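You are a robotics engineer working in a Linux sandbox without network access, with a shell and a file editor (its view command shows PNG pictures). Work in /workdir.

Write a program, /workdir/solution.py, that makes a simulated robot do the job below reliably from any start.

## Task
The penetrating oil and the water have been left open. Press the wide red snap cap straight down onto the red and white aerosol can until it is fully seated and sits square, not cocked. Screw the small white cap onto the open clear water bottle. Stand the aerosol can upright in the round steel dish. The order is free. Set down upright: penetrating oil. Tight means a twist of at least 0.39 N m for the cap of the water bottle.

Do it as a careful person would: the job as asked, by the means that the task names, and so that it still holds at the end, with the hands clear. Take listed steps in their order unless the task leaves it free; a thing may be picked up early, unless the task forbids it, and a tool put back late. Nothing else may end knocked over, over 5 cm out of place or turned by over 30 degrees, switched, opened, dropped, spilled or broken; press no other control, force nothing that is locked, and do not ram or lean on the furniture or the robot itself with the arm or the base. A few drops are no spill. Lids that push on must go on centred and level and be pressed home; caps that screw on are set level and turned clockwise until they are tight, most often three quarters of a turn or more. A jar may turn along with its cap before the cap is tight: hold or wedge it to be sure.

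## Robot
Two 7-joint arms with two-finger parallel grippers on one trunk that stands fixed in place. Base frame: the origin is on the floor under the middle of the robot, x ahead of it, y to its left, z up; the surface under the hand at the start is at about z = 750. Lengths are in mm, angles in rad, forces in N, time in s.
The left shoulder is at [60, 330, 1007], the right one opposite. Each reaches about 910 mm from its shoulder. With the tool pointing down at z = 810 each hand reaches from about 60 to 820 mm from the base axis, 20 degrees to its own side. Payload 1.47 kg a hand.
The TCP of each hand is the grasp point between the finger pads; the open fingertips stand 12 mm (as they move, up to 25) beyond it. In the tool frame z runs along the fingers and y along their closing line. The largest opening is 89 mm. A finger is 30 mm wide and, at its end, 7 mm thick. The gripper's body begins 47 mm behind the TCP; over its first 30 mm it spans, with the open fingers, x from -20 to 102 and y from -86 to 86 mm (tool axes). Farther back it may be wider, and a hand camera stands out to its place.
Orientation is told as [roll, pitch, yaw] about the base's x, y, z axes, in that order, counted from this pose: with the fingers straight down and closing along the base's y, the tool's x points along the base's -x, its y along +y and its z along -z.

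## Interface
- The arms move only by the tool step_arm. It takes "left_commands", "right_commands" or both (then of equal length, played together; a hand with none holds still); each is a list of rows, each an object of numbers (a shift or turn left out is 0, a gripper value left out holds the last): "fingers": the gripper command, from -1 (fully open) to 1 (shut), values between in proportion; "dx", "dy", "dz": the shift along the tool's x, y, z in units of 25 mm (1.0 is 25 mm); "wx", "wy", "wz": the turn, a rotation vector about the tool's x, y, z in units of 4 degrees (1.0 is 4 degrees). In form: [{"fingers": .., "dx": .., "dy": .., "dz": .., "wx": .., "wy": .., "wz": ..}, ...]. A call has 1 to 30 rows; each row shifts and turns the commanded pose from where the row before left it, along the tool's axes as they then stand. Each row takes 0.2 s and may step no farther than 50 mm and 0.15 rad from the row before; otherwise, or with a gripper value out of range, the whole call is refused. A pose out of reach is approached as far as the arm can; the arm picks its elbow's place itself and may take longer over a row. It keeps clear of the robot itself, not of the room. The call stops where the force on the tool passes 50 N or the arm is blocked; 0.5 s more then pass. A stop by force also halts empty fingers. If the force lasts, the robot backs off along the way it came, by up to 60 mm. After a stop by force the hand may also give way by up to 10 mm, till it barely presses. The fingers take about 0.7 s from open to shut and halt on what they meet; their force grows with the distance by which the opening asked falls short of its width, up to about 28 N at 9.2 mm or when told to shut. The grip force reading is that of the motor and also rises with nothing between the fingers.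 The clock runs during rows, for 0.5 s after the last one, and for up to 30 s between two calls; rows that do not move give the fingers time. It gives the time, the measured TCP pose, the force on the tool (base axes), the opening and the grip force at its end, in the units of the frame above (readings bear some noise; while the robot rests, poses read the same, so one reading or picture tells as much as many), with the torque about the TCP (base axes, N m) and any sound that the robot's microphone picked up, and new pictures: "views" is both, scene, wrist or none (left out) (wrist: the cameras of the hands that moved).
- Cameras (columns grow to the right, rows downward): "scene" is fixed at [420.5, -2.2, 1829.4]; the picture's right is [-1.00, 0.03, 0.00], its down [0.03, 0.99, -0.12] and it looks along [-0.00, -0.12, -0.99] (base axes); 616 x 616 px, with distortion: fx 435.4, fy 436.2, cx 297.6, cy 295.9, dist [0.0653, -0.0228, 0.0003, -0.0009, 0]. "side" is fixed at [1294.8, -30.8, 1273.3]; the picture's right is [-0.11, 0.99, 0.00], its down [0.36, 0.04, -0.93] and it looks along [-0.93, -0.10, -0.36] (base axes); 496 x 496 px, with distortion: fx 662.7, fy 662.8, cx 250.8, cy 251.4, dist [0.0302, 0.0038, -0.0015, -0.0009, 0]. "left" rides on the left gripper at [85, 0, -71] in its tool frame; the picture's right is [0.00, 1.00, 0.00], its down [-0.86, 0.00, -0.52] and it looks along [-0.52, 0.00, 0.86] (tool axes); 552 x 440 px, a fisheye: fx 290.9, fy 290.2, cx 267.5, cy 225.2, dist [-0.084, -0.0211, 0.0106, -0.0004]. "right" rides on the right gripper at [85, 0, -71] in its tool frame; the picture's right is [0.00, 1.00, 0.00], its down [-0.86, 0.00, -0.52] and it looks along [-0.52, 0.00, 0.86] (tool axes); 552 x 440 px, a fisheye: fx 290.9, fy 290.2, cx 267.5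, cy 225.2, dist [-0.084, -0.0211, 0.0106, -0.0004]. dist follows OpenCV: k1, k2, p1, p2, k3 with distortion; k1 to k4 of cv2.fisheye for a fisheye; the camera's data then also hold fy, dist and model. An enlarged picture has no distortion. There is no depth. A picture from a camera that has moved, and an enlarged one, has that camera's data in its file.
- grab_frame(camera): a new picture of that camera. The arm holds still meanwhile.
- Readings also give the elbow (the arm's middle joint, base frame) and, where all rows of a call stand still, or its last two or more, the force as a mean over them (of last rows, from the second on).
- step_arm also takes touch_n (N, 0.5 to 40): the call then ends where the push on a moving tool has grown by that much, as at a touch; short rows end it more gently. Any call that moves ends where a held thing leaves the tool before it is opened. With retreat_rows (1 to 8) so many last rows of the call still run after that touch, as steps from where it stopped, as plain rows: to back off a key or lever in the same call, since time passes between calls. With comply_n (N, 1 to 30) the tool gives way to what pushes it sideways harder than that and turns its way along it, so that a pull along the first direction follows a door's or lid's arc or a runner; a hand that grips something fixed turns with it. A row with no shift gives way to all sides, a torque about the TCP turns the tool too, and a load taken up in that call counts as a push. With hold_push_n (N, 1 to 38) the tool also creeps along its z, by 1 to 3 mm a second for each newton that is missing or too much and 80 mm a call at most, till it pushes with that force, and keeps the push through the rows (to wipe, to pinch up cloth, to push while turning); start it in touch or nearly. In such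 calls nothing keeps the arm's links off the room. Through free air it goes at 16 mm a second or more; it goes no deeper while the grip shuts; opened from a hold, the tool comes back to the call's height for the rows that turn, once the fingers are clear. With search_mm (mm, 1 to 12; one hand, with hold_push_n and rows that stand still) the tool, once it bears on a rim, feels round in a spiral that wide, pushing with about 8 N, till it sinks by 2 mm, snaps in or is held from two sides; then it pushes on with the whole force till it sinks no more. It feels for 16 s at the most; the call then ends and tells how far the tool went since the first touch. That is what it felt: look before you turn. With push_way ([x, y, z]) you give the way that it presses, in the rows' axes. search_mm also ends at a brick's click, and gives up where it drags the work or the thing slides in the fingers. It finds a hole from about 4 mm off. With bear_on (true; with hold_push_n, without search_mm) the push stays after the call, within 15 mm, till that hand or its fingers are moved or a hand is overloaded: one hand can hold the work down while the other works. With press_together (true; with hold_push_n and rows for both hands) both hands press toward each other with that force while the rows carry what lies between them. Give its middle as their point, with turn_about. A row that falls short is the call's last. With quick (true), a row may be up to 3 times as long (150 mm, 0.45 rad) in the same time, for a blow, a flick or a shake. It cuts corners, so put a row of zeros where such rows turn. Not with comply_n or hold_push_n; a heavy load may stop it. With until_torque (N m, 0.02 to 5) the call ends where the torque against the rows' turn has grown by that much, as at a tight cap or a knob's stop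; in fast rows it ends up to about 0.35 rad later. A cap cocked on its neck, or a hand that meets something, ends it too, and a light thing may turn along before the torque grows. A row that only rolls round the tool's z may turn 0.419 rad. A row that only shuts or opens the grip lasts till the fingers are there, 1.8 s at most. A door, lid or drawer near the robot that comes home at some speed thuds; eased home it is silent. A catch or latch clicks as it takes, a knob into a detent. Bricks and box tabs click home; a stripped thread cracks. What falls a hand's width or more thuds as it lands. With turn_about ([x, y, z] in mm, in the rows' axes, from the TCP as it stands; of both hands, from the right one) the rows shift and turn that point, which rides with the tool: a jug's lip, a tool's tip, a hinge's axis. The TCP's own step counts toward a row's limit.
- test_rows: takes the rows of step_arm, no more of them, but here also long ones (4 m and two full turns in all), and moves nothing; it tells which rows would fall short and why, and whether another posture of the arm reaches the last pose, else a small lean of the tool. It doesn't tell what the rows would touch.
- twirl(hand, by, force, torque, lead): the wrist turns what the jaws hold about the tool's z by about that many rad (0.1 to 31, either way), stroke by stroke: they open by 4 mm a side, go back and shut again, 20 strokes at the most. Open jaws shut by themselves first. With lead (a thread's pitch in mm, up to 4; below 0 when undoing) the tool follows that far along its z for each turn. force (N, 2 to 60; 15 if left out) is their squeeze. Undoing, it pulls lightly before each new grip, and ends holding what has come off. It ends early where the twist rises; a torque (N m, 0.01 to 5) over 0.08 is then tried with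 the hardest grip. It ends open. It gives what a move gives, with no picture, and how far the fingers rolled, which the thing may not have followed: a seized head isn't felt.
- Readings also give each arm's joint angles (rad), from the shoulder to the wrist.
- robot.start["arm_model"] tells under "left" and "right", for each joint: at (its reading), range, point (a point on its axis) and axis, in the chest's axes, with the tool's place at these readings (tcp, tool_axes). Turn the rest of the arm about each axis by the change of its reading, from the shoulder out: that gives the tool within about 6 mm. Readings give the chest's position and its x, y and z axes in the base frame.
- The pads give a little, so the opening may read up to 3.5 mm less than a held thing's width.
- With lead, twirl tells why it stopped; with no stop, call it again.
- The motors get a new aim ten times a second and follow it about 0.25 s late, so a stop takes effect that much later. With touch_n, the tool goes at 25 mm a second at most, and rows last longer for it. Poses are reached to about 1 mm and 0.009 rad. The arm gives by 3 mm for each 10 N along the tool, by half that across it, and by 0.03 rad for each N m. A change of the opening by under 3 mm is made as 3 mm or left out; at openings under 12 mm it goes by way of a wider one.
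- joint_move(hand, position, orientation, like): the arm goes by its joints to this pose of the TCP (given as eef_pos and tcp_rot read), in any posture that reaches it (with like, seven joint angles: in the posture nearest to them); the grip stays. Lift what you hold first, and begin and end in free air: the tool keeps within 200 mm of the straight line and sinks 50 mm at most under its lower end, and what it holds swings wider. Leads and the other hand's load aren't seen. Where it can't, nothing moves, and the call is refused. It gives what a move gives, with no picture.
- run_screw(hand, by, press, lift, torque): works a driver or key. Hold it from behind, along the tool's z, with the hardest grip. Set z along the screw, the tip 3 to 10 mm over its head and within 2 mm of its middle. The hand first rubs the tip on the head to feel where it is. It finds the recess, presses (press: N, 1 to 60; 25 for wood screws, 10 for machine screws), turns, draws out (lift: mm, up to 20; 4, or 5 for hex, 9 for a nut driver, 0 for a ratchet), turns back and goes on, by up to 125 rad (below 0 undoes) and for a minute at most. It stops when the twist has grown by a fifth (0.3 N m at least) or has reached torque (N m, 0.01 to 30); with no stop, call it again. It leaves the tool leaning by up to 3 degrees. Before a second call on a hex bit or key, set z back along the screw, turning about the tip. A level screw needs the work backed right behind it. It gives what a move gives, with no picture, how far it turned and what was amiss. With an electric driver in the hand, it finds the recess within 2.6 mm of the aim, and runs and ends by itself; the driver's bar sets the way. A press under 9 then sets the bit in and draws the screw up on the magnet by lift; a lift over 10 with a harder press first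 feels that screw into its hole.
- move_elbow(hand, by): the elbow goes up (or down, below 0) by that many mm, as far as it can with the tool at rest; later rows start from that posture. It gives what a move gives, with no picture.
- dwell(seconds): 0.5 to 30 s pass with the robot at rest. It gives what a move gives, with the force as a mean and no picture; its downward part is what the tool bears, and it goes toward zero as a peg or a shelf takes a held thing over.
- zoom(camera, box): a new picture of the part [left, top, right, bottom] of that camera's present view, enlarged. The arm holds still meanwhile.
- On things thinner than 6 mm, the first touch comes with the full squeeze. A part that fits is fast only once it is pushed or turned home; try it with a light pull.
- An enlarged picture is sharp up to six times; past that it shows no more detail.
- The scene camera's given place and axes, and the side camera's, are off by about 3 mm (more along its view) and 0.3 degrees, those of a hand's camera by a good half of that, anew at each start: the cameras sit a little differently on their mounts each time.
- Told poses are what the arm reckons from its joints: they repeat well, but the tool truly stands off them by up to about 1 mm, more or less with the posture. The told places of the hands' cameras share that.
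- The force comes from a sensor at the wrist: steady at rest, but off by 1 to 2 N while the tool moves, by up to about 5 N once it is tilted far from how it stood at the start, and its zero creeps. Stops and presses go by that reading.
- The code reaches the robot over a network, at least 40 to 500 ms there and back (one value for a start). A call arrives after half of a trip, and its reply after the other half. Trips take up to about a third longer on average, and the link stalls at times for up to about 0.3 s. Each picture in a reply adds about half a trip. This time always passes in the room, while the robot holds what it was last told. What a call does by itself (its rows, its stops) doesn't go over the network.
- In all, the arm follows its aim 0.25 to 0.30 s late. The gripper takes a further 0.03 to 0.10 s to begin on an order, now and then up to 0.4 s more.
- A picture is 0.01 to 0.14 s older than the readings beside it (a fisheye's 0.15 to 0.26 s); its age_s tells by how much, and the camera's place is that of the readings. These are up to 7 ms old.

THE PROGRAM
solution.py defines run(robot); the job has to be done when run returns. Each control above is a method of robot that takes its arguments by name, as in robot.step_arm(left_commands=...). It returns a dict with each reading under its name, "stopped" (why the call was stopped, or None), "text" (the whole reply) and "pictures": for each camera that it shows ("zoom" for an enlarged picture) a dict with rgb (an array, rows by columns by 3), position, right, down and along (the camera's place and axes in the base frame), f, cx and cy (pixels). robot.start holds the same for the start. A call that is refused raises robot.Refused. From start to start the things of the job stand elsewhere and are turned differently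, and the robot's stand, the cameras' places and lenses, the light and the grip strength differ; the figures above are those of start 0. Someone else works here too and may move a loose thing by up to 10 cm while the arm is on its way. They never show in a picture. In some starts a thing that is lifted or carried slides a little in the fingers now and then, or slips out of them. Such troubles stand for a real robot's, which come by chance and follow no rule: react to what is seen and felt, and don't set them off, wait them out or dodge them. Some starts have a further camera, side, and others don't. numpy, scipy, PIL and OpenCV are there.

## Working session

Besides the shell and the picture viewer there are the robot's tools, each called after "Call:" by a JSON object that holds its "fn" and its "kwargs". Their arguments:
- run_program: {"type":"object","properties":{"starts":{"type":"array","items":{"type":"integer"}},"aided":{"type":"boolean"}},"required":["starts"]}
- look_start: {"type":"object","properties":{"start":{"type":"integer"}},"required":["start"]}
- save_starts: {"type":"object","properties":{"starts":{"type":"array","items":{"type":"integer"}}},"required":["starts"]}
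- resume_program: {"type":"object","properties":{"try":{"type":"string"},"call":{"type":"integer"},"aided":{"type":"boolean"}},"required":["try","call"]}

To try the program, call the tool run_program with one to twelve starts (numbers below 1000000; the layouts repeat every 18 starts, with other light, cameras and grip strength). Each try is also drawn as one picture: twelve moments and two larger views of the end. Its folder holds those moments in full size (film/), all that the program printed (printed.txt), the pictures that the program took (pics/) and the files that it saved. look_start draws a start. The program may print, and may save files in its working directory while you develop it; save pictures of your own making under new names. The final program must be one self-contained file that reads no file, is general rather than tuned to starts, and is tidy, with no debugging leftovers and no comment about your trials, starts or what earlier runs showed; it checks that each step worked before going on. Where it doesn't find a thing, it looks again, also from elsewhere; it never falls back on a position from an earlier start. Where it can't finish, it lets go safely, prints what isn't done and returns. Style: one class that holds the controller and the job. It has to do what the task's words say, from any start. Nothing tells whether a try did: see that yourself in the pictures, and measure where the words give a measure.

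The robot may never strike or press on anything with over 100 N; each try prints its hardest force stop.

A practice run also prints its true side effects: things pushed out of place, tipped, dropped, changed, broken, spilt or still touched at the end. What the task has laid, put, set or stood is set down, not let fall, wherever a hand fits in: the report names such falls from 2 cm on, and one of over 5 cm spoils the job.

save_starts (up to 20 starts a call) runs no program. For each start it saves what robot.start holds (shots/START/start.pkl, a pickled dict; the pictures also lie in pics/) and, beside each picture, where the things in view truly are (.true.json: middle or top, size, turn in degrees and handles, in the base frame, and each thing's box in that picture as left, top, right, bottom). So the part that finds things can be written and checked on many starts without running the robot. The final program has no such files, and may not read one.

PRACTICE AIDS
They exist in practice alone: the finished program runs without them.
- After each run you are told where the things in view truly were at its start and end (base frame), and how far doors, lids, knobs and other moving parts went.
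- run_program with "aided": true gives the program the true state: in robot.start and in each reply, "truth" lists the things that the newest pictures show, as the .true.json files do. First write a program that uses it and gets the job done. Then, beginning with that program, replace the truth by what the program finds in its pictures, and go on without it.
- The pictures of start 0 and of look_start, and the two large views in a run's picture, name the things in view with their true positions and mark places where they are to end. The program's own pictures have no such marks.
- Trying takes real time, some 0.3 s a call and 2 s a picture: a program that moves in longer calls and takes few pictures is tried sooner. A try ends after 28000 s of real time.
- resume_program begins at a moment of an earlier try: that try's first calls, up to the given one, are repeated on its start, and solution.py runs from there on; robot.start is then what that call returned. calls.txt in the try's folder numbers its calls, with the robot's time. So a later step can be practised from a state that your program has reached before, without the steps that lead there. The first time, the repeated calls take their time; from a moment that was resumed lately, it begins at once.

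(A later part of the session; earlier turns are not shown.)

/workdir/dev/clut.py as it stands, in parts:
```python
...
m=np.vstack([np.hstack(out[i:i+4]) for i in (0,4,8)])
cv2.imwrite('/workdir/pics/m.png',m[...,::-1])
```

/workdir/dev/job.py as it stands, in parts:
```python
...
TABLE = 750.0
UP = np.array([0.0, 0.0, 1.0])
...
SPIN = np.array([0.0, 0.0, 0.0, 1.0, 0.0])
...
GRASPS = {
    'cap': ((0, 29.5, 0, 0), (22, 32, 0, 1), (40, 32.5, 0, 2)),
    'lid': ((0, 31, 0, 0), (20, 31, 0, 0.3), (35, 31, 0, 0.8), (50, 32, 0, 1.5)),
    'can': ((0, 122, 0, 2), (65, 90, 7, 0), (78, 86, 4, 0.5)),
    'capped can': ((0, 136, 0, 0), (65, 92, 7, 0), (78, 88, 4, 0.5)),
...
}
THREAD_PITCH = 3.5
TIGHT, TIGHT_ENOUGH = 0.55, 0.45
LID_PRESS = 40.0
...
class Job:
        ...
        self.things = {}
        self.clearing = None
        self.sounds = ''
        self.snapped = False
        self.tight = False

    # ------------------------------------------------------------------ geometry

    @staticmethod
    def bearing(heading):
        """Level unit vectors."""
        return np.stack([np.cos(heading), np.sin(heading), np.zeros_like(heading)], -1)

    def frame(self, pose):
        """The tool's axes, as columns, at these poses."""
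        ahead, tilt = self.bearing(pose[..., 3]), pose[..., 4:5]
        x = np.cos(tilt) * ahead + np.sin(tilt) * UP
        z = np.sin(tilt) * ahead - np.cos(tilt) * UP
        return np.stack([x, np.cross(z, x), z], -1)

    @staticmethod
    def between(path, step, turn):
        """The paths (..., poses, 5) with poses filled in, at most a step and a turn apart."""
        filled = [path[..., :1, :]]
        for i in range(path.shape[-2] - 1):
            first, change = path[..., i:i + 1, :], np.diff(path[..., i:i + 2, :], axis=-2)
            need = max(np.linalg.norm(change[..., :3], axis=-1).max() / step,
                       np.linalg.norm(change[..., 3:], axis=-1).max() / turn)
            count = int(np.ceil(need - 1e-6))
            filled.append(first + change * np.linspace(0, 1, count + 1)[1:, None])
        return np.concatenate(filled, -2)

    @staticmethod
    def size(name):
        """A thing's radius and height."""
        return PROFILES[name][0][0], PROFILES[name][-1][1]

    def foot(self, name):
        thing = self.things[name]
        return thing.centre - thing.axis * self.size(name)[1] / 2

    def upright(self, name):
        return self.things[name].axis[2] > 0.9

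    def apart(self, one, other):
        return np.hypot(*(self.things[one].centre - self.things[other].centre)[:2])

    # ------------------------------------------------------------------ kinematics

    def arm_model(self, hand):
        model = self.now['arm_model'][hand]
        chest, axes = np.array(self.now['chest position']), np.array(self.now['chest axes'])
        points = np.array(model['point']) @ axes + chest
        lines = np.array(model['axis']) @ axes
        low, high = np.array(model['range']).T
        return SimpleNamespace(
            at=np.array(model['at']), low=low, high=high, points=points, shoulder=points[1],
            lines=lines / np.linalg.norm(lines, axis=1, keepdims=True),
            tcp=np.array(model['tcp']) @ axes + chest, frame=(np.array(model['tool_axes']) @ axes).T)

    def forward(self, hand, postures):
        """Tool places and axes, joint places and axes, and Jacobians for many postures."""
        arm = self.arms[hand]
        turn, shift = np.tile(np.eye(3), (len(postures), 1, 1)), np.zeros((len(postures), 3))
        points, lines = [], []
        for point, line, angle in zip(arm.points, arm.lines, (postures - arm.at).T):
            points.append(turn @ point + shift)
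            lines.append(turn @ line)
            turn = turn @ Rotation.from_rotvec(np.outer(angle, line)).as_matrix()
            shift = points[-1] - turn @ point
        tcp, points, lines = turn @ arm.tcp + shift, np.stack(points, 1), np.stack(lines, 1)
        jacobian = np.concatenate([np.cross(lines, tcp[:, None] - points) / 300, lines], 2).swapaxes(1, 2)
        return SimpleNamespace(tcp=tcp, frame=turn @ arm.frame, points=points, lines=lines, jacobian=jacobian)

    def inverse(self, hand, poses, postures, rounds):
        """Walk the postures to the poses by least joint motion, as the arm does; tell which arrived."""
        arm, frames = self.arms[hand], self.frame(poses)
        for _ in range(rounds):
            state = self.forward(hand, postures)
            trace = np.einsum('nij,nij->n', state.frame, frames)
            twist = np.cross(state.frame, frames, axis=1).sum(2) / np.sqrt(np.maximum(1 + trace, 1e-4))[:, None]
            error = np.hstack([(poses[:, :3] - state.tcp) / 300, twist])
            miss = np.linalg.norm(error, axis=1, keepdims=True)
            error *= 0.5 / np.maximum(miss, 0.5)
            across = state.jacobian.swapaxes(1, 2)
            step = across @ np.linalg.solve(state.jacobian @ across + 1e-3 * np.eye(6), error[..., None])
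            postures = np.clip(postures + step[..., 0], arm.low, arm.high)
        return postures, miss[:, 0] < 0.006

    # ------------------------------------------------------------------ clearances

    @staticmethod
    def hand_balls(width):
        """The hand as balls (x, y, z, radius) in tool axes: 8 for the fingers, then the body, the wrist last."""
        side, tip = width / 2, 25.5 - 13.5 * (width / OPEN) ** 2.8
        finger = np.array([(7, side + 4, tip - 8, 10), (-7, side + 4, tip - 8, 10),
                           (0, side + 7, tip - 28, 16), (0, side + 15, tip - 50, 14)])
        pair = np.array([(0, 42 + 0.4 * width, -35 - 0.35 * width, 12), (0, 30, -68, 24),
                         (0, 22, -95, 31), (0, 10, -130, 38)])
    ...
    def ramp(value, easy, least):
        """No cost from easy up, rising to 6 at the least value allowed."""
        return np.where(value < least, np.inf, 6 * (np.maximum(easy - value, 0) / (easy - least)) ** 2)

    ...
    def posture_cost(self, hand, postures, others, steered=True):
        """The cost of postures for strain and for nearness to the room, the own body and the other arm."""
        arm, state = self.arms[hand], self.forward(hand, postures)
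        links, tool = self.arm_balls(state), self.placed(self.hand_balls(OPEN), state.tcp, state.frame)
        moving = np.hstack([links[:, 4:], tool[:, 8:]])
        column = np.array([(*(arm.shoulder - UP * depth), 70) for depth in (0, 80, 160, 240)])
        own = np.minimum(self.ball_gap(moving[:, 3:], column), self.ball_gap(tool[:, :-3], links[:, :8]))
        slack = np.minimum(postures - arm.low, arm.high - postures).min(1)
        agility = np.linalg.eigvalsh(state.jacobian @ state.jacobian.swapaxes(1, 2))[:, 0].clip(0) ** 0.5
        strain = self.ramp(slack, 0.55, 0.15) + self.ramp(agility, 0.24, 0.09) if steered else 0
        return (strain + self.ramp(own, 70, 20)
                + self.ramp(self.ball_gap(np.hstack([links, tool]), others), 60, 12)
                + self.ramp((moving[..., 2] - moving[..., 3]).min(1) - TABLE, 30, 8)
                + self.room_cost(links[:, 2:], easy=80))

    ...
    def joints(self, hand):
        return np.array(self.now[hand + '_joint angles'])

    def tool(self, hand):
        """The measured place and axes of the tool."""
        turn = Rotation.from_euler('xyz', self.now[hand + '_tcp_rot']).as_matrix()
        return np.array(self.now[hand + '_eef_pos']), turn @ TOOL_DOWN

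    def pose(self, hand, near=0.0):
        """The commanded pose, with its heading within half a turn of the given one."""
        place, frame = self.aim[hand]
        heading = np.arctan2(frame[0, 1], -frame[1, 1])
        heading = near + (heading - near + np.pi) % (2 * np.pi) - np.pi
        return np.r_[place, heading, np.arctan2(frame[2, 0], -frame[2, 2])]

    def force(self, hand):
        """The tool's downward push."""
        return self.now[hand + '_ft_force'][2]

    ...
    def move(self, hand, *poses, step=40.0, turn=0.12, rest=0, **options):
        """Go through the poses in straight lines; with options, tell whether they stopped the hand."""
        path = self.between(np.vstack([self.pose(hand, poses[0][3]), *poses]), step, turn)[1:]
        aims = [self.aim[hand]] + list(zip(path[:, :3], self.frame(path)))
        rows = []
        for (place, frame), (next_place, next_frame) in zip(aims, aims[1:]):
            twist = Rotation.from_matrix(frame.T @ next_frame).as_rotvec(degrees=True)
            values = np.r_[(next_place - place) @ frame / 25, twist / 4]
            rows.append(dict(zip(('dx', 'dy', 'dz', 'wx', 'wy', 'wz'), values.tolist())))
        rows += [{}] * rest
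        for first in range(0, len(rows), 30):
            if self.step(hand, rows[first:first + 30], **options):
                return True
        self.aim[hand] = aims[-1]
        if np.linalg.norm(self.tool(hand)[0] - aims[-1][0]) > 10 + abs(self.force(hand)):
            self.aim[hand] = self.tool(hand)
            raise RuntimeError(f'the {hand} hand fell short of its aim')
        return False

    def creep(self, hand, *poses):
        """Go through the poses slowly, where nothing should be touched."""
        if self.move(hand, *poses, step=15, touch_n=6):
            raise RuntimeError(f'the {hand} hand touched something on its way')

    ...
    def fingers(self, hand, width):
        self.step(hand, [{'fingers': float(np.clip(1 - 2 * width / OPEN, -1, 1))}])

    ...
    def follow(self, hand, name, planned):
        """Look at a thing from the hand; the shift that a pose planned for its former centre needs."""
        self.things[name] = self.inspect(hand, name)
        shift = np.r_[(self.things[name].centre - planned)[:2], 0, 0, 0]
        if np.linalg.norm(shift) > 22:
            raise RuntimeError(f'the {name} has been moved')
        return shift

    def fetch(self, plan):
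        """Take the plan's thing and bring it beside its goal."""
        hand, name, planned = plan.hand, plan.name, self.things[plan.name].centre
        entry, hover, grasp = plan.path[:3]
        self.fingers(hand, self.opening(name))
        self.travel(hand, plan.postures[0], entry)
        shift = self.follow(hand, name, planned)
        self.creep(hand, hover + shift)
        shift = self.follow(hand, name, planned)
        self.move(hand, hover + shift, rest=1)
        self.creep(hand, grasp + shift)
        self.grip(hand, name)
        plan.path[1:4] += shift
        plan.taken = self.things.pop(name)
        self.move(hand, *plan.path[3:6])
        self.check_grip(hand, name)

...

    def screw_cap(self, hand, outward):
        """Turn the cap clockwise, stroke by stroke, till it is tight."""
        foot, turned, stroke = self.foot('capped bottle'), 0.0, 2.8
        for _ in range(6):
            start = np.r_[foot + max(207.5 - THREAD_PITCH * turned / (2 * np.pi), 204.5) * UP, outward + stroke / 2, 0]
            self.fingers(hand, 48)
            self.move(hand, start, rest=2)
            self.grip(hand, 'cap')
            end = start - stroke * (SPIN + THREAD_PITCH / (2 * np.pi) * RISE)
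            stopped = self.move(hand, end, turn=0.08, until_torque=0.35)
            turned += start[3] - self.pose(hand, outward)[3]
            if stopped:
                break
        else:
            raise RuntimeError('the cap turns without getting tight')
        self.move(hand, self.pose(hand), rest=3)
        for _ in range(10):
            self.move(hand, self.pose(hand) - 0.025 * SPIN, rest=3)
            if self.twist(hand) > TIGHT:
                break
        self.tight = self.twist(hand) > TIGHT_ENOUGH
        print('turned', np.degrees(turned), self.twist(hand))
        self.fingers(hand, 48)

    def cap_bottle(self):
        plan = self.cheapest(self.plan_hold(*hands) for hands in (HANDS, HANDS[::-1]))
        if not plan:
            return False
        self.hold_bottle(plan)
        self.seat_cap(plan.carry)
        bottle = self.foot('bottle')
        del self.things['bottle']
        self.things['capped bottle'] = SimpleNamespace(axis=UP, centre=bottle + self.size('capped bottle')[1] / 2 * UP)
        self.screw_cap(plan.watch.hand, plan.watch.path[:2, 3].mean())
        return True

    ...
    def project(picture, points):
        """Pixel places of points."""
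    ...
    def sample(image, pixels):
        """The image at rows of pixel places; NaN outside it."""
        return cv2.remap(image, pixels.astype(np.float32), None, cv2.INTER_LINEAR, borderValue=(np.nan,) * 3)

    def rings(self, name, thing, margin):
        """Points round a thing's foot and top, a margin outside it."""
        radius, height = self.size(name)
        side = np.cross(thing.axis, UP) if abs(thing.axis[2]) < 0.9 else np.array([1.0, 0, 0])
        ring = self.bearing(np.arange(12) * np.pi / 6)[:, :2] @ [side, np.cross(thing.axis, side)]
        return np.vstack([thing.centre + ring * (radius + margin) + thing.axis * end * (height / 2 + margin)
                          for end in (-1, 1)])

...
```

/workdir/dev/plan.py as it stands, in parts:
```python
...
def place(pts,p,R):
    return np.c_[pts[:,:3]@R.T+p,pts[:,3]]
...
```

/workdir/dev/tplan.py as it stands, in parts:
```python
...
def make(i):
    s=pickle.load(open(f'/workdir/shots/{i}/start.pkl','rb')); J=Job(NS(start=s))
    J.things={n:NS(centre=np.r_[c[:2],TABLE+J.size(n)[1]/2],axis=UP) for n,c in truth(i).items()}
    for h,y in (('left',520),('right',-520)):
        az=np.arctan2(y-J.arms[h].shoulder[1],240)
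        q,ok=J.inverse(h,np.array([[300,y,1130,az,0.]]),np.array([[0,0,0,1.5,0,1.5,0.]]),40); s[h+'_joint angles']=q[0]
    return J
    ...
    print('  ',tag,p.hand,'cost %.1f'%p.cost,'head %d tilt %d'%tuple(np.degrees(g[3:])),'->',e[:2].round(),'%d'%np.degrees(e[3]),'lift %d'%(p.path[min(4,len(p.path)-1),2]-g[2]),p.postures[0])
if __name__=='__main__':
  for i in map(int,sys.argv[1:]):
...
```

```bash
cd /workdir/runs; sed -n 70,80p 017_start152/calls.txt | cut -c1-260; grep -E '^(6[3-9]|7[0-6]) ' -A2 017_start152/log.txt | grep -E 'cap|bottle' | grep '~' | head -12; for d in 017_*; do echo $d $(awk '/ w /{for(i=1;i<=NF;i++) if($i=="w" && $(i+1)>25 && $(i+1)<68 && ($(i+1)<35 || $(i+1)>55) && $(i+2)<20) printf "%s:%s ",$1,$(i+2)}' $d/log.txt) $(grep held $d/log.txt | sed 's/planned/|/; s/held//' | tr -s ' ' | tr '\n' ';'); done
```

```text
70 118.3 s step_arm
71 119.2 s step_arm
72 121.2 s step_arm
73 127.2 s step_arm
74 128.3 s step_arm
75 135.9 s step_arm
76 137.7 s step_arm
77 139.9 s step_arm
78 145.8 s step_arm
79 147.6 s step_arm
80 152.7 s step_arm
        ~ cap [416, 151, 960] 0 -116
        ~ cap [416, 151, 952] 0 -116
        ~ bottle [417, 151, 844] 0 94
        ~ cap [417, 151, 937] 0 -116
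        ~ bottle [417, 150, 844] 0 94
        ~ cap [417, 150, 937] 0 -116
        ~ cap [417, 149, 937] 0 -116
        ~ cap [417, 150, 937] 0 -116
        ~ cap [416, 150, 937] 0 -116
        ~ cap [416, 149, 937] 0 -116
        ~ bottle [416, 150, 844] 1 94
        ~ cap [417, 149, 935] 1 107
017_start144 33:0.0 34:0.1 35:0.1 36:0.1 37:0.2 39:0.1 41:0.1 42:0.1 [-0.39 -0.59 22.2 ] | [ 0. 0. 21.5]; [-4.11 0.59 7.44] | [-4.73 0. 6.76]; [-0.3 -0.49 48.2 ] | [ 0. 0. 48.];
017_start145
017_start146 32:0.1 33:0.0 34:0.1 35:0.1 36:0.0 37:0.2 39:0.0 41:0.1 42:0.0 [-0.16 0.24 21.8 ] | [ 0. 0. 21.5]; [-7.4 0.71 8.7 ] | [-7.09 -0. 5.95]; [-0.84 0.36 48.8 ] | [ 0. 0. 48.];
017_start148
017_start150 32:0.0 33:0.0 34:0.1 35:0.1 37:0.0 39:0.0 40:0.0 [ 1.24 0.43 21.19] | [ 0. 0. 21.5]; [-7.11 -0.11 7.32] | [-7.09 0. 5.95]; [-1.76 0.36 49.2 ] | [ 0. 0. 48.];
017_start152 15:0.0 16:0.2 17:0.0 18:0.2 19:0.1 21:0.0 23:0.0 24:0.0 51:0.1 52:0.1 53:0.1 54:0.0 56:0.1 58:0.0 59:0.1 [-0.82 -1. 22.5 ] | [ 0. 0. 21.5]; [-6.73 3.91 7.78] | [-4.73 -0. 6.76]; [ 1.34 -0.53 47.9 ] | [ 0. 0. 48.];
017_start155 65:0.0 [-4.03 0.79 8.1 ] | [-4.73 -0. 6.76]; [ 0.33 -0.6 48.1 ] | [ 0. 0. 48.];
017_start157 32:0.0 33:0.0 34:0.0 35:0.1 37:0.0 39:0.1 40:0.2 [-0.14 -0.68 23.6 ] | [ 0. 0. 21.5]; [-2.94 -0.69 8.98] | [-2.82 0. 7.75]; [-0.53 -0.05 48. ] | [ 0. 0. 48.];
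017_start159 32:0.0 33:0.1 34:0.1 35:0.0 37:0.0 39:0.0 40:0.0 [ 0.72 0.06 20.7 ] | [ 0. 0. 21.5];48 [77.9] cap_bottle/seat_cap/step r [267.0, 80.4, 957.6] F [0.6, -0.1, 0.3] Mz -0.01 w 31.3 27.7 stopped in row 3 (right hand): it sank and bears again, or is from two sides; the commanded pose is now t ;89 [160.6] fetch/move/step r [706.6, -124.7, 963.1] F [-0.6, -0.2, -0.7] Mz 0.0 w 0.0 22.1 stopped in row 10 (right hand): the thing left the tool; the commanded pose is now the measured one thud;!! the right hand was stopped in row 10 (right hand): the thing left the tool; the commanded pose is now the measured one;
017_start161 [-6.15 -1.03 8.7 ] | [-4.73 -0. 6.76]; [-0.27 -0.04 48.4 ] | [ 0. 0. 48.];
```

```bash
cd /workdir; cp solution.py dev/shim_stub.py; cat > solution.py <<'E'
def run(robot):
    print(robot.start['right_joint angles'],robot.start['right_tcp_rot'],robot.start['left_joint angles'])
    r=robot.step_arm(right_commands=[{'wz':1.14,'dz':0.0018}]*30,until_torque=0.35)
    print(r['text'][:1500])
E
```

```text
(no output)
```

Call:
{"fn": "resume_program", "kwargs": {"try": "017_start152", "call": 69}}

```text
start 152: the program ran to its end; ended at 118 s after 1 calls; force stops 0; side effects: water bottle is still touched; water bottle/cap is still touched; picture: runs/018_start152/film.png
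truly, at the start (base frame, mm): penetrating oil can middle [774.0, 21.0, 831.0], turned -49.0 degrees; bottle of water middle [416.0, 151.0, 844.0], turned 93.0 degrees; nipple dish top [333.0, -133.0, 764.0], turned 59.0 degrees; steel parts dish middle [333.0, -133.0, 771.0], turned 59.0 degrees; cap of the water bottle middle [460.0, 80.0, 758.0], turned -90.0 degrees; lid middle [520.0, -40.0, 773.0], turned -90.0 degrees; spoke nipple middle [594.0, 376.0, 878.0], turned 31.0 degrees; spoke nipple middle [619.0, 350.0, 875.0], turned 34.0 degrees; spanner middle [535.0, -200.0, 754.0], turned -78.0 degrees; spoke nipple middle [575.0, 406.0, 878.0], turned 32.0 degrees; spoke nipple middle [563.0, 440.0, 876.0], turned 37.0 degrees; axle nut middle [640.0, -135.0, 754.0], turned -90.0 degrees; spoke nipple middle [558.0, 474.0, 870.0], turned 27.0 degrees
truly, at the end (base frame, mm): penetrating oil can middle [774.0, 21.0, 831.0], turned -49.0 degrees; bottle of water middle [417.0, 150.0, 844.0], turned 94.0 degrees; nipple dish top [333.0, -133.0, 764.0], turned 59.0 degrees; cap of the water bottle middle [417.0, 149.0, 937.0], turned -116.0 degrees; lid middle [520.0, -40.0, 773.0], turned -90.0 degrees; spoke nipple middle [619.0, 350.0, 875.0], turned 34.0 degrees; spoke nipple middle [594.0, 376.0, 878.0], turned 31.0 degrees; spoke nipple middle [575.0, 406.0, 878.0], turned 32.0 degrees; steel parts dish middle [333.0, -133.0, 771.0], turned 59.0 degrees; spoke nipple middle [563.0, 440.0, 876.0], turned 37.0 degrees; spoke 7 anticlockwise of the valve hole middle [665.0, 392.0, 842.0], turned to 0.0 degrees (shut 0.0, open 25.0); spoke 9 anticlockwise of the valve hole middle [678.0, 384.0, 836.0], turned to 0.0 degrees (shut 0.0, open 25.0);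 spoke 6 anticlockwise of the valve hole middle [656.0, 409.0, 867.0], turned to -0.0 degrees (shut 0.0, open 25.0); spoke nipple middle [558.0, 474.0, 870.0], turned 27.0 degrees; spoke 8 anticlockwise of the valve hole middle [669.0, 399.0, 868.0], turned to 0.0 degrees (shut 0.0, open 25.0); spoke 5 anticlockwise of the valve hole middle [624.0, 442.0, 842.0], turned to 0.0 degrees (shut 0.0, open 25.0)
truly, parts that move: kitchen scale tare button slides from 0 (shut) to 2 (open) mm: -0 at the start, -0 to -0 on the way, -0 at the end; spoke 6 anticlockwise of the valve hole turns from 0 (shut) to 25 (open) degrees: -0 at the start, -0 to -0 on the way, -0 at the end; spoke 8 anticlockwise of the valve hole turns from 0 (shut) to 25 (open) degrees: 0 at the start, 0 to 0 on the way, 0 at the end; spoke 4 anticlockwise of the valve hole turns from 0 (shut) to 25 (open) degrees: -0 at the start, -0 to -0 on the way, -0 at the end; spoke 5 anticlockwise of the valve hole turns from 0 (shut) to 25 (open) degrees: 0 at the start, 0 to 0 on the way, 0 at the end; spoke 7 anticlockwise of the valve hole turns from 0 (shut) to 25 (open) degrees: 0 at the start, 0 to 0 on the way, 0 at the end; spoke 3 anticlockwise of the valve hole turns from 0 (shut) to 25 (open) degrees: -0 at the start, -0 to -0 on the way, -0 at the end; spoke 2 anticlockwise of the valve hole turns from 0 (shut) to 25 (open) degrees: -0 at the start, -0 to -0 on the way, -0 at the end
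[1.702, 1.464, -1.991, 1.375, 1.546, 2.007, 3.063] [0.003, 0.002, 0.377] [-0.061, 0.269, -0.031, 2.354, 1.134, 1.386, 0.504]
clock: 118.3
left_eef_pos: [417.5, 155.4, 862.5]
left_tcp_rot: [-0.005, -1.187, -1.77]
left_ft_force: [0.6, -3.1, 0.8]
left_moment: [0.13, 0.1, 0.0]
left_width: 57.2
left_finger_force: 27.0
left_joint angles: [-0.059, 0.267, -0.031, 2.356, 1.134, 1.384, 0.503]
left_elbow: [188.0, 339.2, 1276.0]
right_eef_pos: [415.3, 149.8, 958.4]
right_tcp_rot: [0.004, 0.0, 0.375]
right_ft_force: [-1.0, 3.2, 1.5]
right_moment: [0.04, 0.03, -0.01]
right_width: 31.7
right_finger_force: 28.0
right_joint angles: [1.688, 1.499, -2.035, 1.381, 1.59, 2.04, 3.061]
right_elbow: [73.2, -36.0, 1050.9]
right hand out of reach, approached as far as the arm can: row 1 (row 1: joint 7 at its end (1 is at the shoulder); short by 0.0 mm and 0.07 rad)
right joints allow a turn about the tool's z of: [0.0, -6.109]
chest position: [0.0, 0.1, 1006.9]
chest axes: [[1.0, 0.0, 0.0], [0.0, 1.0, 0.0], [0.0, 0.0, 1.0]]
```

```bash
cd /workdir; cp dev/shim_stub.py solution.py; cd dev; python - <<'E'
s=open('job.py').read()
s=s.replace("'cap': ((0, 29.5, 0, 0), (22, 32, 0, 1), (40, 32.5, 0, 2)),","'cap': ((0, 29.5, 0, 0), (22, 32, 0, 1), (40, 32.5, 0, 2), (-22, 32, 0, 1.5), (-33, 32.5, 0, 2.5)),")
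s=s.replace("(50, 32, 0, 1.5)),\n    'can'","(50, 32, 0, 1.5), (-25, 31, 0, 3)),\n    'can'")
s=s.replace("""        strain = self.ramp(slack, 0.55, 0.15) + self.ramp(agility, 0.24, 0.09) if steered else 0
""","""        strain = (self.ramp(slack, 0.55, 0.15) + self.ramp(agility, 0.24, 0.09)
                  + self.ramp(state.points[:, 3, 2] - arm.shoulder[2], 200, 40)) if steered else 0
""")
s=s.replace("""        if np.linalg.norm(self.tool(hand)[0] - aims[-1][0]) > 10 + abs(self.force(hand)):
""","""        place, frame = self.tool(hand)
        if np.linalg.norm(place - aims[-1][0]) > 10 + abs(self.force(hand)) or abs(frame - aims[-1][1]).max() > 0.15:
""")
s=s.replace("""    def screw_cap(self, hand, outward):
        \"\"\"Turn the cap clockwise, stroke by stroke, till it is tight.\"\"\"
""","""    def screw_cap(self, hand):
        \"\"\"Turn the cap clockwise, stroke by stroke, till it is tight.\"\"\"
        state = self.forward(hand, self.joints(hand)[None])
        outward = self.pose(hand)[3] + self.joints(hand)[6] * (state.lines[0, 6] @ state.frame[0, :, 2])
        self.fingers(hand, 48)
        self.move(hand, self.pose(hand) * (1 - SPIN) + outward * SPIN)
""")
s=s.replace("self.screw_cap(plan.watch.hand, plan.watch.path[:2, 3].mean())","self.screw_cap(plan.watch.hand)")
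open('job.py','w').write(s)
E
cat > samp.py <<'E'
import pickle,glob,cv2,numpy as np
def load(pat='*'):
    out=[]
    for f in sorted(glob.glob(f'/workdir/runs/{pat}/samples.pkl')):
        for i,s in enumerate(pickle.load(open(f,'rb'))): s['id']=f.split('/')[-2].replace('start','')+':%d'%i; out.append(s)
    return out
def mont(items,cols,size,out='/workdir/pics/m.png'):
    ims=[]
    for im,tag in items:
        h,w=im.shape[:2]; k=size/max(h,w); a=np.zeros((size,size,3),np.uint8); b=cv2.resize(np.ascontiguousarray(im),(int(w*k),int(h*k)),interpolation=cv2.INTER_AREA); a[:b.shape[0],:b.shape[1]]=b
        cv2.putText(a,tag,(2,12),0,0.4,(0,255,0),1); ims.append(a)
    while len(ims)%cols: ims.append(ims[0]*0)
    cv2.imwrite(out,np.vstack([np.hstack(ims[i:i+cols]) for i in range(0,len(ims),cols)])[...,::-1])
if __name__=='__main__':
    S=[s for s in load('017_start150') if s['kind']!='scene']
    mont([(s['pic']['rgb'],s['kind']+' '+s['name']) for s in S],7,225)
E
python samp.py
```

```text
(no output)
```

View /workdir/pics/m.png

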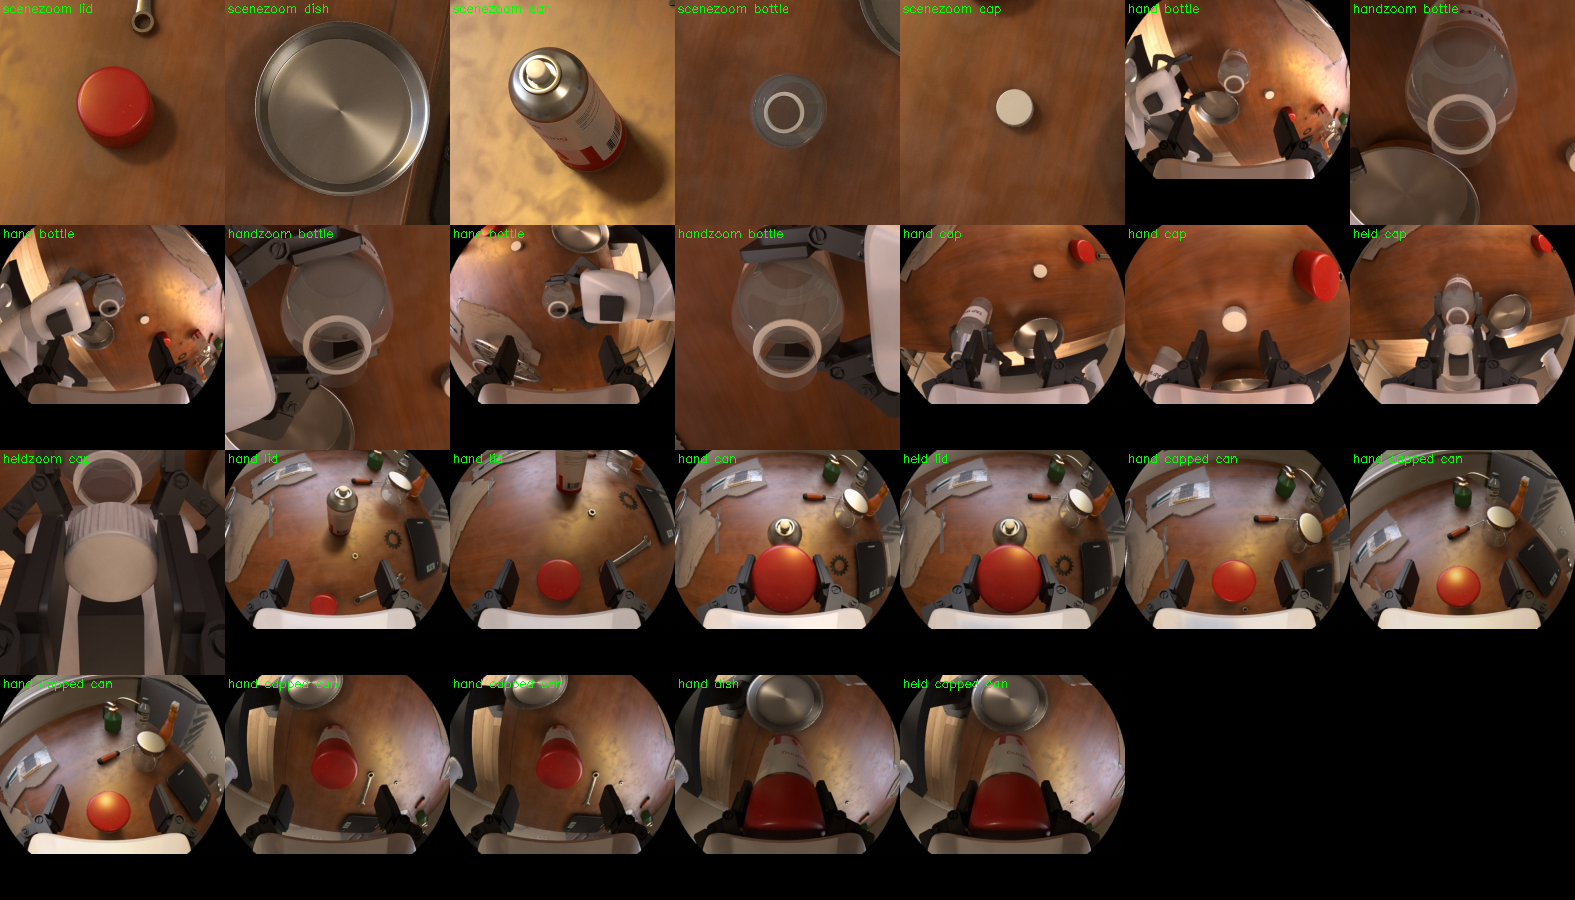

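```bash
cd /workdir/dev; python - <<'E'
s=open('job.py').read()
s=s.replace("""        shift = self.follow(hand, name, planned)
        self.creep(hand, hover + shift)
        shift = self.follow(hand, name, planned)
""","""        self.creep(hand, hover)
        shift = self.follow(hand, name, planned)
""")
s=s.replace("THREAD_PITCH = 3.5\n",'''# Colour cues: weights on the change of log red, green and blue across an outline; None takes any change.
RED, WHITE, PALE, LIGHT = (2.2, -3.2, 1.0), (-0.5, 0, 2.2), (-2.5, 0, 2.5), (0.7, 0.8, 0.9)
# What a thing shows, as cylinders: radius, heights of the ends, cue, how far in the cue holds, weight.
LOOKS = {
    'can': ((32.5, 0, 127, None, 3, 3), (8, 153, 161, LIGHT, 5, 2), (16.5, 149, 149, None, 1.5, 1)),
    'lid': ((33, 0, 45.5, RED, 20, 1),),
    'capped can': ((33, 130.5, 176, RED, 20, 3), (33, 0, 176, None, 3, 1)),
    'bottle': ((16, 172, 173, WHITE, 1.5, 2), (13, 173, 173, WHITE, -1.5, 2), (31, 0, 135, PALE, 6, 1)),
    'cap': ((16, 0, 16, WHITE, 11, 1),),
    'capped bottle': ((16, 173, 192, WHITE, 11, 3), (31, 0, 135, PALE, 6, 1)),
    'dish': ((75, 42, 42, PALE, 25, 1), (75, 42, 42, LIGHT, 1.5, 1)),
}
THREAD_PITCH = 3.5
''')
s=s.replace('''    def rings(self, name, thing, margin):''','''    @staticmethod
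    def outline(eye, bases, axes, radius, length):
        """Points in order round the outlines of cylinders as an eye sees them: far arc, side, near arc, side."""
        sight = eye - bases
        level = np.sum(sight * axes, 1, keepdims=True)
        toward = sight - level * axes + 1e-6
        distance = np.linalg.norm(toward, axis=1, keepdims=True)
        toward /= distance
        graze = np.arccos(np.minimum(radius / distance, 1))
        near = np.where(level > length / 2, length, 0.0)
        far = np.where(distance > radius, length - near, near)
        last = np.where(np.abs(level - length / 2) > length / 2, 2 * np.pi - graze, -graze)
        corners = np.array([(-graze, far), (graze, far), (graze, near), (last, near), (last, far)])
        side = 5 if length > 2 * radius else 2
        parts = [np.arange(count) / count for count in (10, side, 16, side)]
        angle, height = np.concatenate([first + (second - first) * part
                                        for first, second, part in zip(corners, corners[1:], parts)], -1)[..., None]
        across = np.cross(axes, toward)
        return (bases[:, None] + height * axes[:, None]
                + radius * (np.cos(angle) * toward[:, None] + np.sin(angle) * across[:, None]))

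    def match(self, picture, colours, name, centres, axes, gap, looks=None):
        """How well, from 0 to 1, the picture shows the thing at each pose, by the colours a gap off its outlines."""
        eye, total, looks = np.asarray(picture['position']), 0, looks or LOOKS[name]
        for radius, low, high, cue, depth, weight in looks:
            bases = centres + axes * (low - self.size(name)[1] / 2)
            points = self.outline(eye, bases, axes, radius, high - low)
            pixels = self.project(picture, points)
            along = np.roll(pixels, -1, 1) - np.roll(pixels, 1, 1)
            lengths = np.linalg.norm(along, axis=2) + 1e-6
            outward = along[..., ::-1] * np.float32((1, -1)) / lengths[..., None]
            outward *= np.sign(np.sum(outward * (pixels - pixels.mean(1, keepdims=True)), (1, 2)) * depth)[:, None, None]
            outward *= picture['f'] / np.linalg.norm(points - eye, axis=2, keepdims=True)
            outside = self.sample(colours, pixels + gap * outward)
            for inset in (min(gap, abs(depth)), abs(depth)):
                change = self.sample(colours, pixels - inset * outward) - outside
                strength = 1.4 * np.linalg.norm(change, axis=2) if cue is None else change @ np.float32(cue)
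                total += weight / 2 * np.sum(np.nan_to_num(np.tanh(strength)) * lengths, 1) / lengths.sum(1)
        return total / sum(look[-1] for look in looks)

    def softened(self, picture, centre, gap):
        """The picture's colours, blurred to suit a gap at a place."""
        return self.colours(picture, max(0.4 * gap * picture['f'] / np.linalg.norm(centre - picture['position']), 0.6))

    def fit(self, picture, name, thing, freedoms, gaps, looks=None):
        """Move a thing along its freedoms (shifts of its centre and axis) to where it fits the picture best."""
        centre, axis = thing.centre, thing.axis
        grid = np.stack(np.meshgrid(*[np.linspace(-1, 1, 5)] * len(freedoms)), -1).reshape(-1, len(freedoms))
        for gap in gaps:
            colours = self.softened(picture, centre, gap)
            for reach in (1.5 * gap, 0.5 * gap):
                steps = reach * grid @ freedoms
                centres, axes = centre + steps[:, :3], axis + steps[:, 3:]
                axes /= np.linalg.norm(axes, axis=1, keepdims=True)
                scores = self.match(picture, colours, name, centres, axes, gap, looks)
                centre, axis = centres[scores.argmax()], axes[scores.argmax()]
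        return SimpleNamespace(centre=centre, axis=axis, score=scores.max())

    def settle(self, picture, name, thing):
        """Fit a thing that stands or lies on the table to the picture."""
        freedoms = np.eye(6)[:2]
        if abs(thing.axis[2]) < 0.5:
            freedoms = np.vstack([freedoms, np.r_[0, 0, 0, np.cross(UP, thing.axis) * 2 / self.size(name)[1]]])
        return self.fit(picture, name, thing, freedoms, (4, 2, 1.2))

    def scan(self, picture, name, places, axes, step):
        """The likeliest few poses of a thing with its centre at one of the places and one of the axes."""
        pixels = self.project(picture, places)
        places = places[((pixels > 0) & (pixels < picture['rgb'].shape[1::-1])).all(1)]
        if not len(places):
            return []
        colours = self.softened(picture, places.mean(0), step)
        scores = np.array([np.concatenate([self.match(picture, colours, name, part, np.tile(axis, (len(part), 1)), step)
                                           for part in np.array_split(places, len(places) // 4000 + 1)])
                           for axis in axes])
        found, best = [], scores.max(0)
        for _ in range(3):
            peak = best.argmax()
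            found.append(SimpleNamespace(centre=places[peak], axis=axes[scores[:, peak].argmax()]))
            best[np.linalg.norm(places - places[peak], axis=1) < 20] = -1
        return [self.settle(picture, name, thing) for thing in found]

    def rings(self, name, thing, margin):''')
open('job.py','w').write(s)
E
cat > tvis.py <<'E'
import sys,time,glob
from tplan import *
from samp import load,mont
import cv2
J=make(0)
def draw(p,name,t,col=(0,255,0),im=None):
    im=p['rgb'].copy() if im is None else im
    for r,lo,hi,*_ in LOOKS[name]:
        pts=J.project(p,J.outline(np.array(p['position']),(t.centre+t.axis*(lo-J.size(name)[1]/2))[None],t.axis[None],r,hi-lo))[0]
        cv2.polylines(im,[(pts*16).astype(np.int32)],True,col,1,cv2.LINE_AA,4)
    return im
def grid(name,lo,hi,step,z=0):
    return np.stack(np.mgrid[lo[0]:hi[0]:step,lo[1]:hi[1]:step,0:1],-1).reshape(-1,3)+[0,0,TABLE+z+J.size(name)[1]/2]
def tru(s,name):
    t=s['truth'].get(name.split()[-1])
    if t is None or t['tilt']>5: return None
    return np.r_[t['centre'][:2],t['foot_top_z'][0]+J.size(name)[1]/2]
if __name__=='__main__':
    S=load(); res={}
    for s in S:
        if s['kind'] not in('hand','handzoom','scenezoom'): continue
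        n=s['name']; c=tru(s,n)
        if c is None: continue
        g=grid(n,c-61,c+61,4.); g[:,2]=c[2]
        f=sorted(J.scan(s['pic'],n,g,[UP],4),key=lambda t:-t.score); e=f[0].centre-c
        other=[t.score for t in f if np.linalg.norm(t.centre-f[0].centre)>15]
        res.setdefault((s['kind'],n),[]).append((np.hypot(*e[:2]),f[0].score,max(other+[0]),s['id']))
    for k,v in sorted(res.items()):
        a=np.array([x[:3] for x in v]); print(k,len(v),'err med %.1f max %.1f'%(np.median(a[:,0]),a[:,0].max()),'score min %.2f med %.2f'%(a[:,1].min(),np.median(a[:,1])),'false max %.2f'%a[:,2].max(),[(x[3],round(float(x[0]),1),round(float(x[1]),2)) for x in v if x[0]>(12 if 'scene' in k[0] else 4)][:6])
E
time python tvis.py
```

```text
('hand', 'bottle') 21 err med 1.7 max 5.6 score min 0.60 med 0.68 false max 0.25 [('017_159:10', 5.6, 0.62)]
('hand', 'can') 8 err med 2.5 max 6.5 score min 0.51 med 0.56 false max 0.40 [('016_23:19', 4.1, 0.58), ('017_144:19', 6.4, 0.52), ('017_152:22', 6.5, 0.61)]
('hand', 'cap') 16 err med 2.9 max 5.3 score min 0.86 med 0.96 false max 0.48 [('017_146:12', 4.1, 0.93), ('017_152:6', 4.5, 0.97), ('017_152:7', 5.3, 0.99), ('017_159:12', 4.3, 0.86)]
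('hand', 'capped can') 40 err med 2.2 max 10.9 score min 0.47 med 0.61 false max 0.48 [('016_23:26', 4.5, 0.47), ('017_144:21', 5.1, 0.6), ('017_152:24', 7.5, 0.76), ('017_152:26', 10.2, 0.64), ('017_152:27', 10.9, 0.65)]
('hand', 'dish') 8 err med 1.8 max 2.5 score min 0.42 med 0.49 false max 0.28 []
('hand', 'lid') 18 err med 2.1 max 5.1 score min 0.68 med 0.75 false max 0.39 [('017_144:17', 4.7, 0.72), ('017_152:20', 4.5, 0.77), ('017_152:21', 5.1, 0.8), ('017_159:17', 4.1, 0.77)]
('handzoom', 'bottle') 21 err med 1.7 max 5.0 score min 0.58 med 0.72 false max 0.20 [('017_159:11', 5.0, 0.58)]
('scenezoom', 'bottle') 9 err med 4.7 max 8.7 score min 0.82 med 0.87 false max 0.13 []
('scenezoom', 'can') 9 err med 5.9 max 12.8 score min 0.57 med 0.61 false max 0.44 [('017_144:5', 12.8, 0.57)]
('scenezoom', 'cap') 9 err med 5.1 max 10.8 score min 0.96 med 0.98 false max 0.41 []
('scenezoom', 'dish') 9 err med 6.2 max 11.8 score min 0.72 med 0.81 false max 0.22 []
('scenezoom', 'lid') 9 err med 6.0 max 10.7 score min 0.77 med 0.80 false max 0.00 []
real	0m12.048s
user	0m11.154s
sys	0m0.971s
```

```bash
cd /workdir; wc -l dev/*.py; cat solution.py
```

```text
   67 dev/base.py
   20 dev/clut.py
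   18 dev/grip.py
  940 dev/job.py
   55 dev/kin.py
   54 dev/plan.py
   24 dev/prof.py
   16 dev/samp.py
    4 dev/shim_stub.py
    7 dev/tclut.py
   38 dev/tplan.py
   29 dev/tvis.py
   76 dev/wrap.py
 1348 total
import sys; sys.path.insert(0,'/workdir/dev')
import wrap
wrap.job.ROUNDS=10
def run(robot): wrap.go(robot,wrap.Stub)
```

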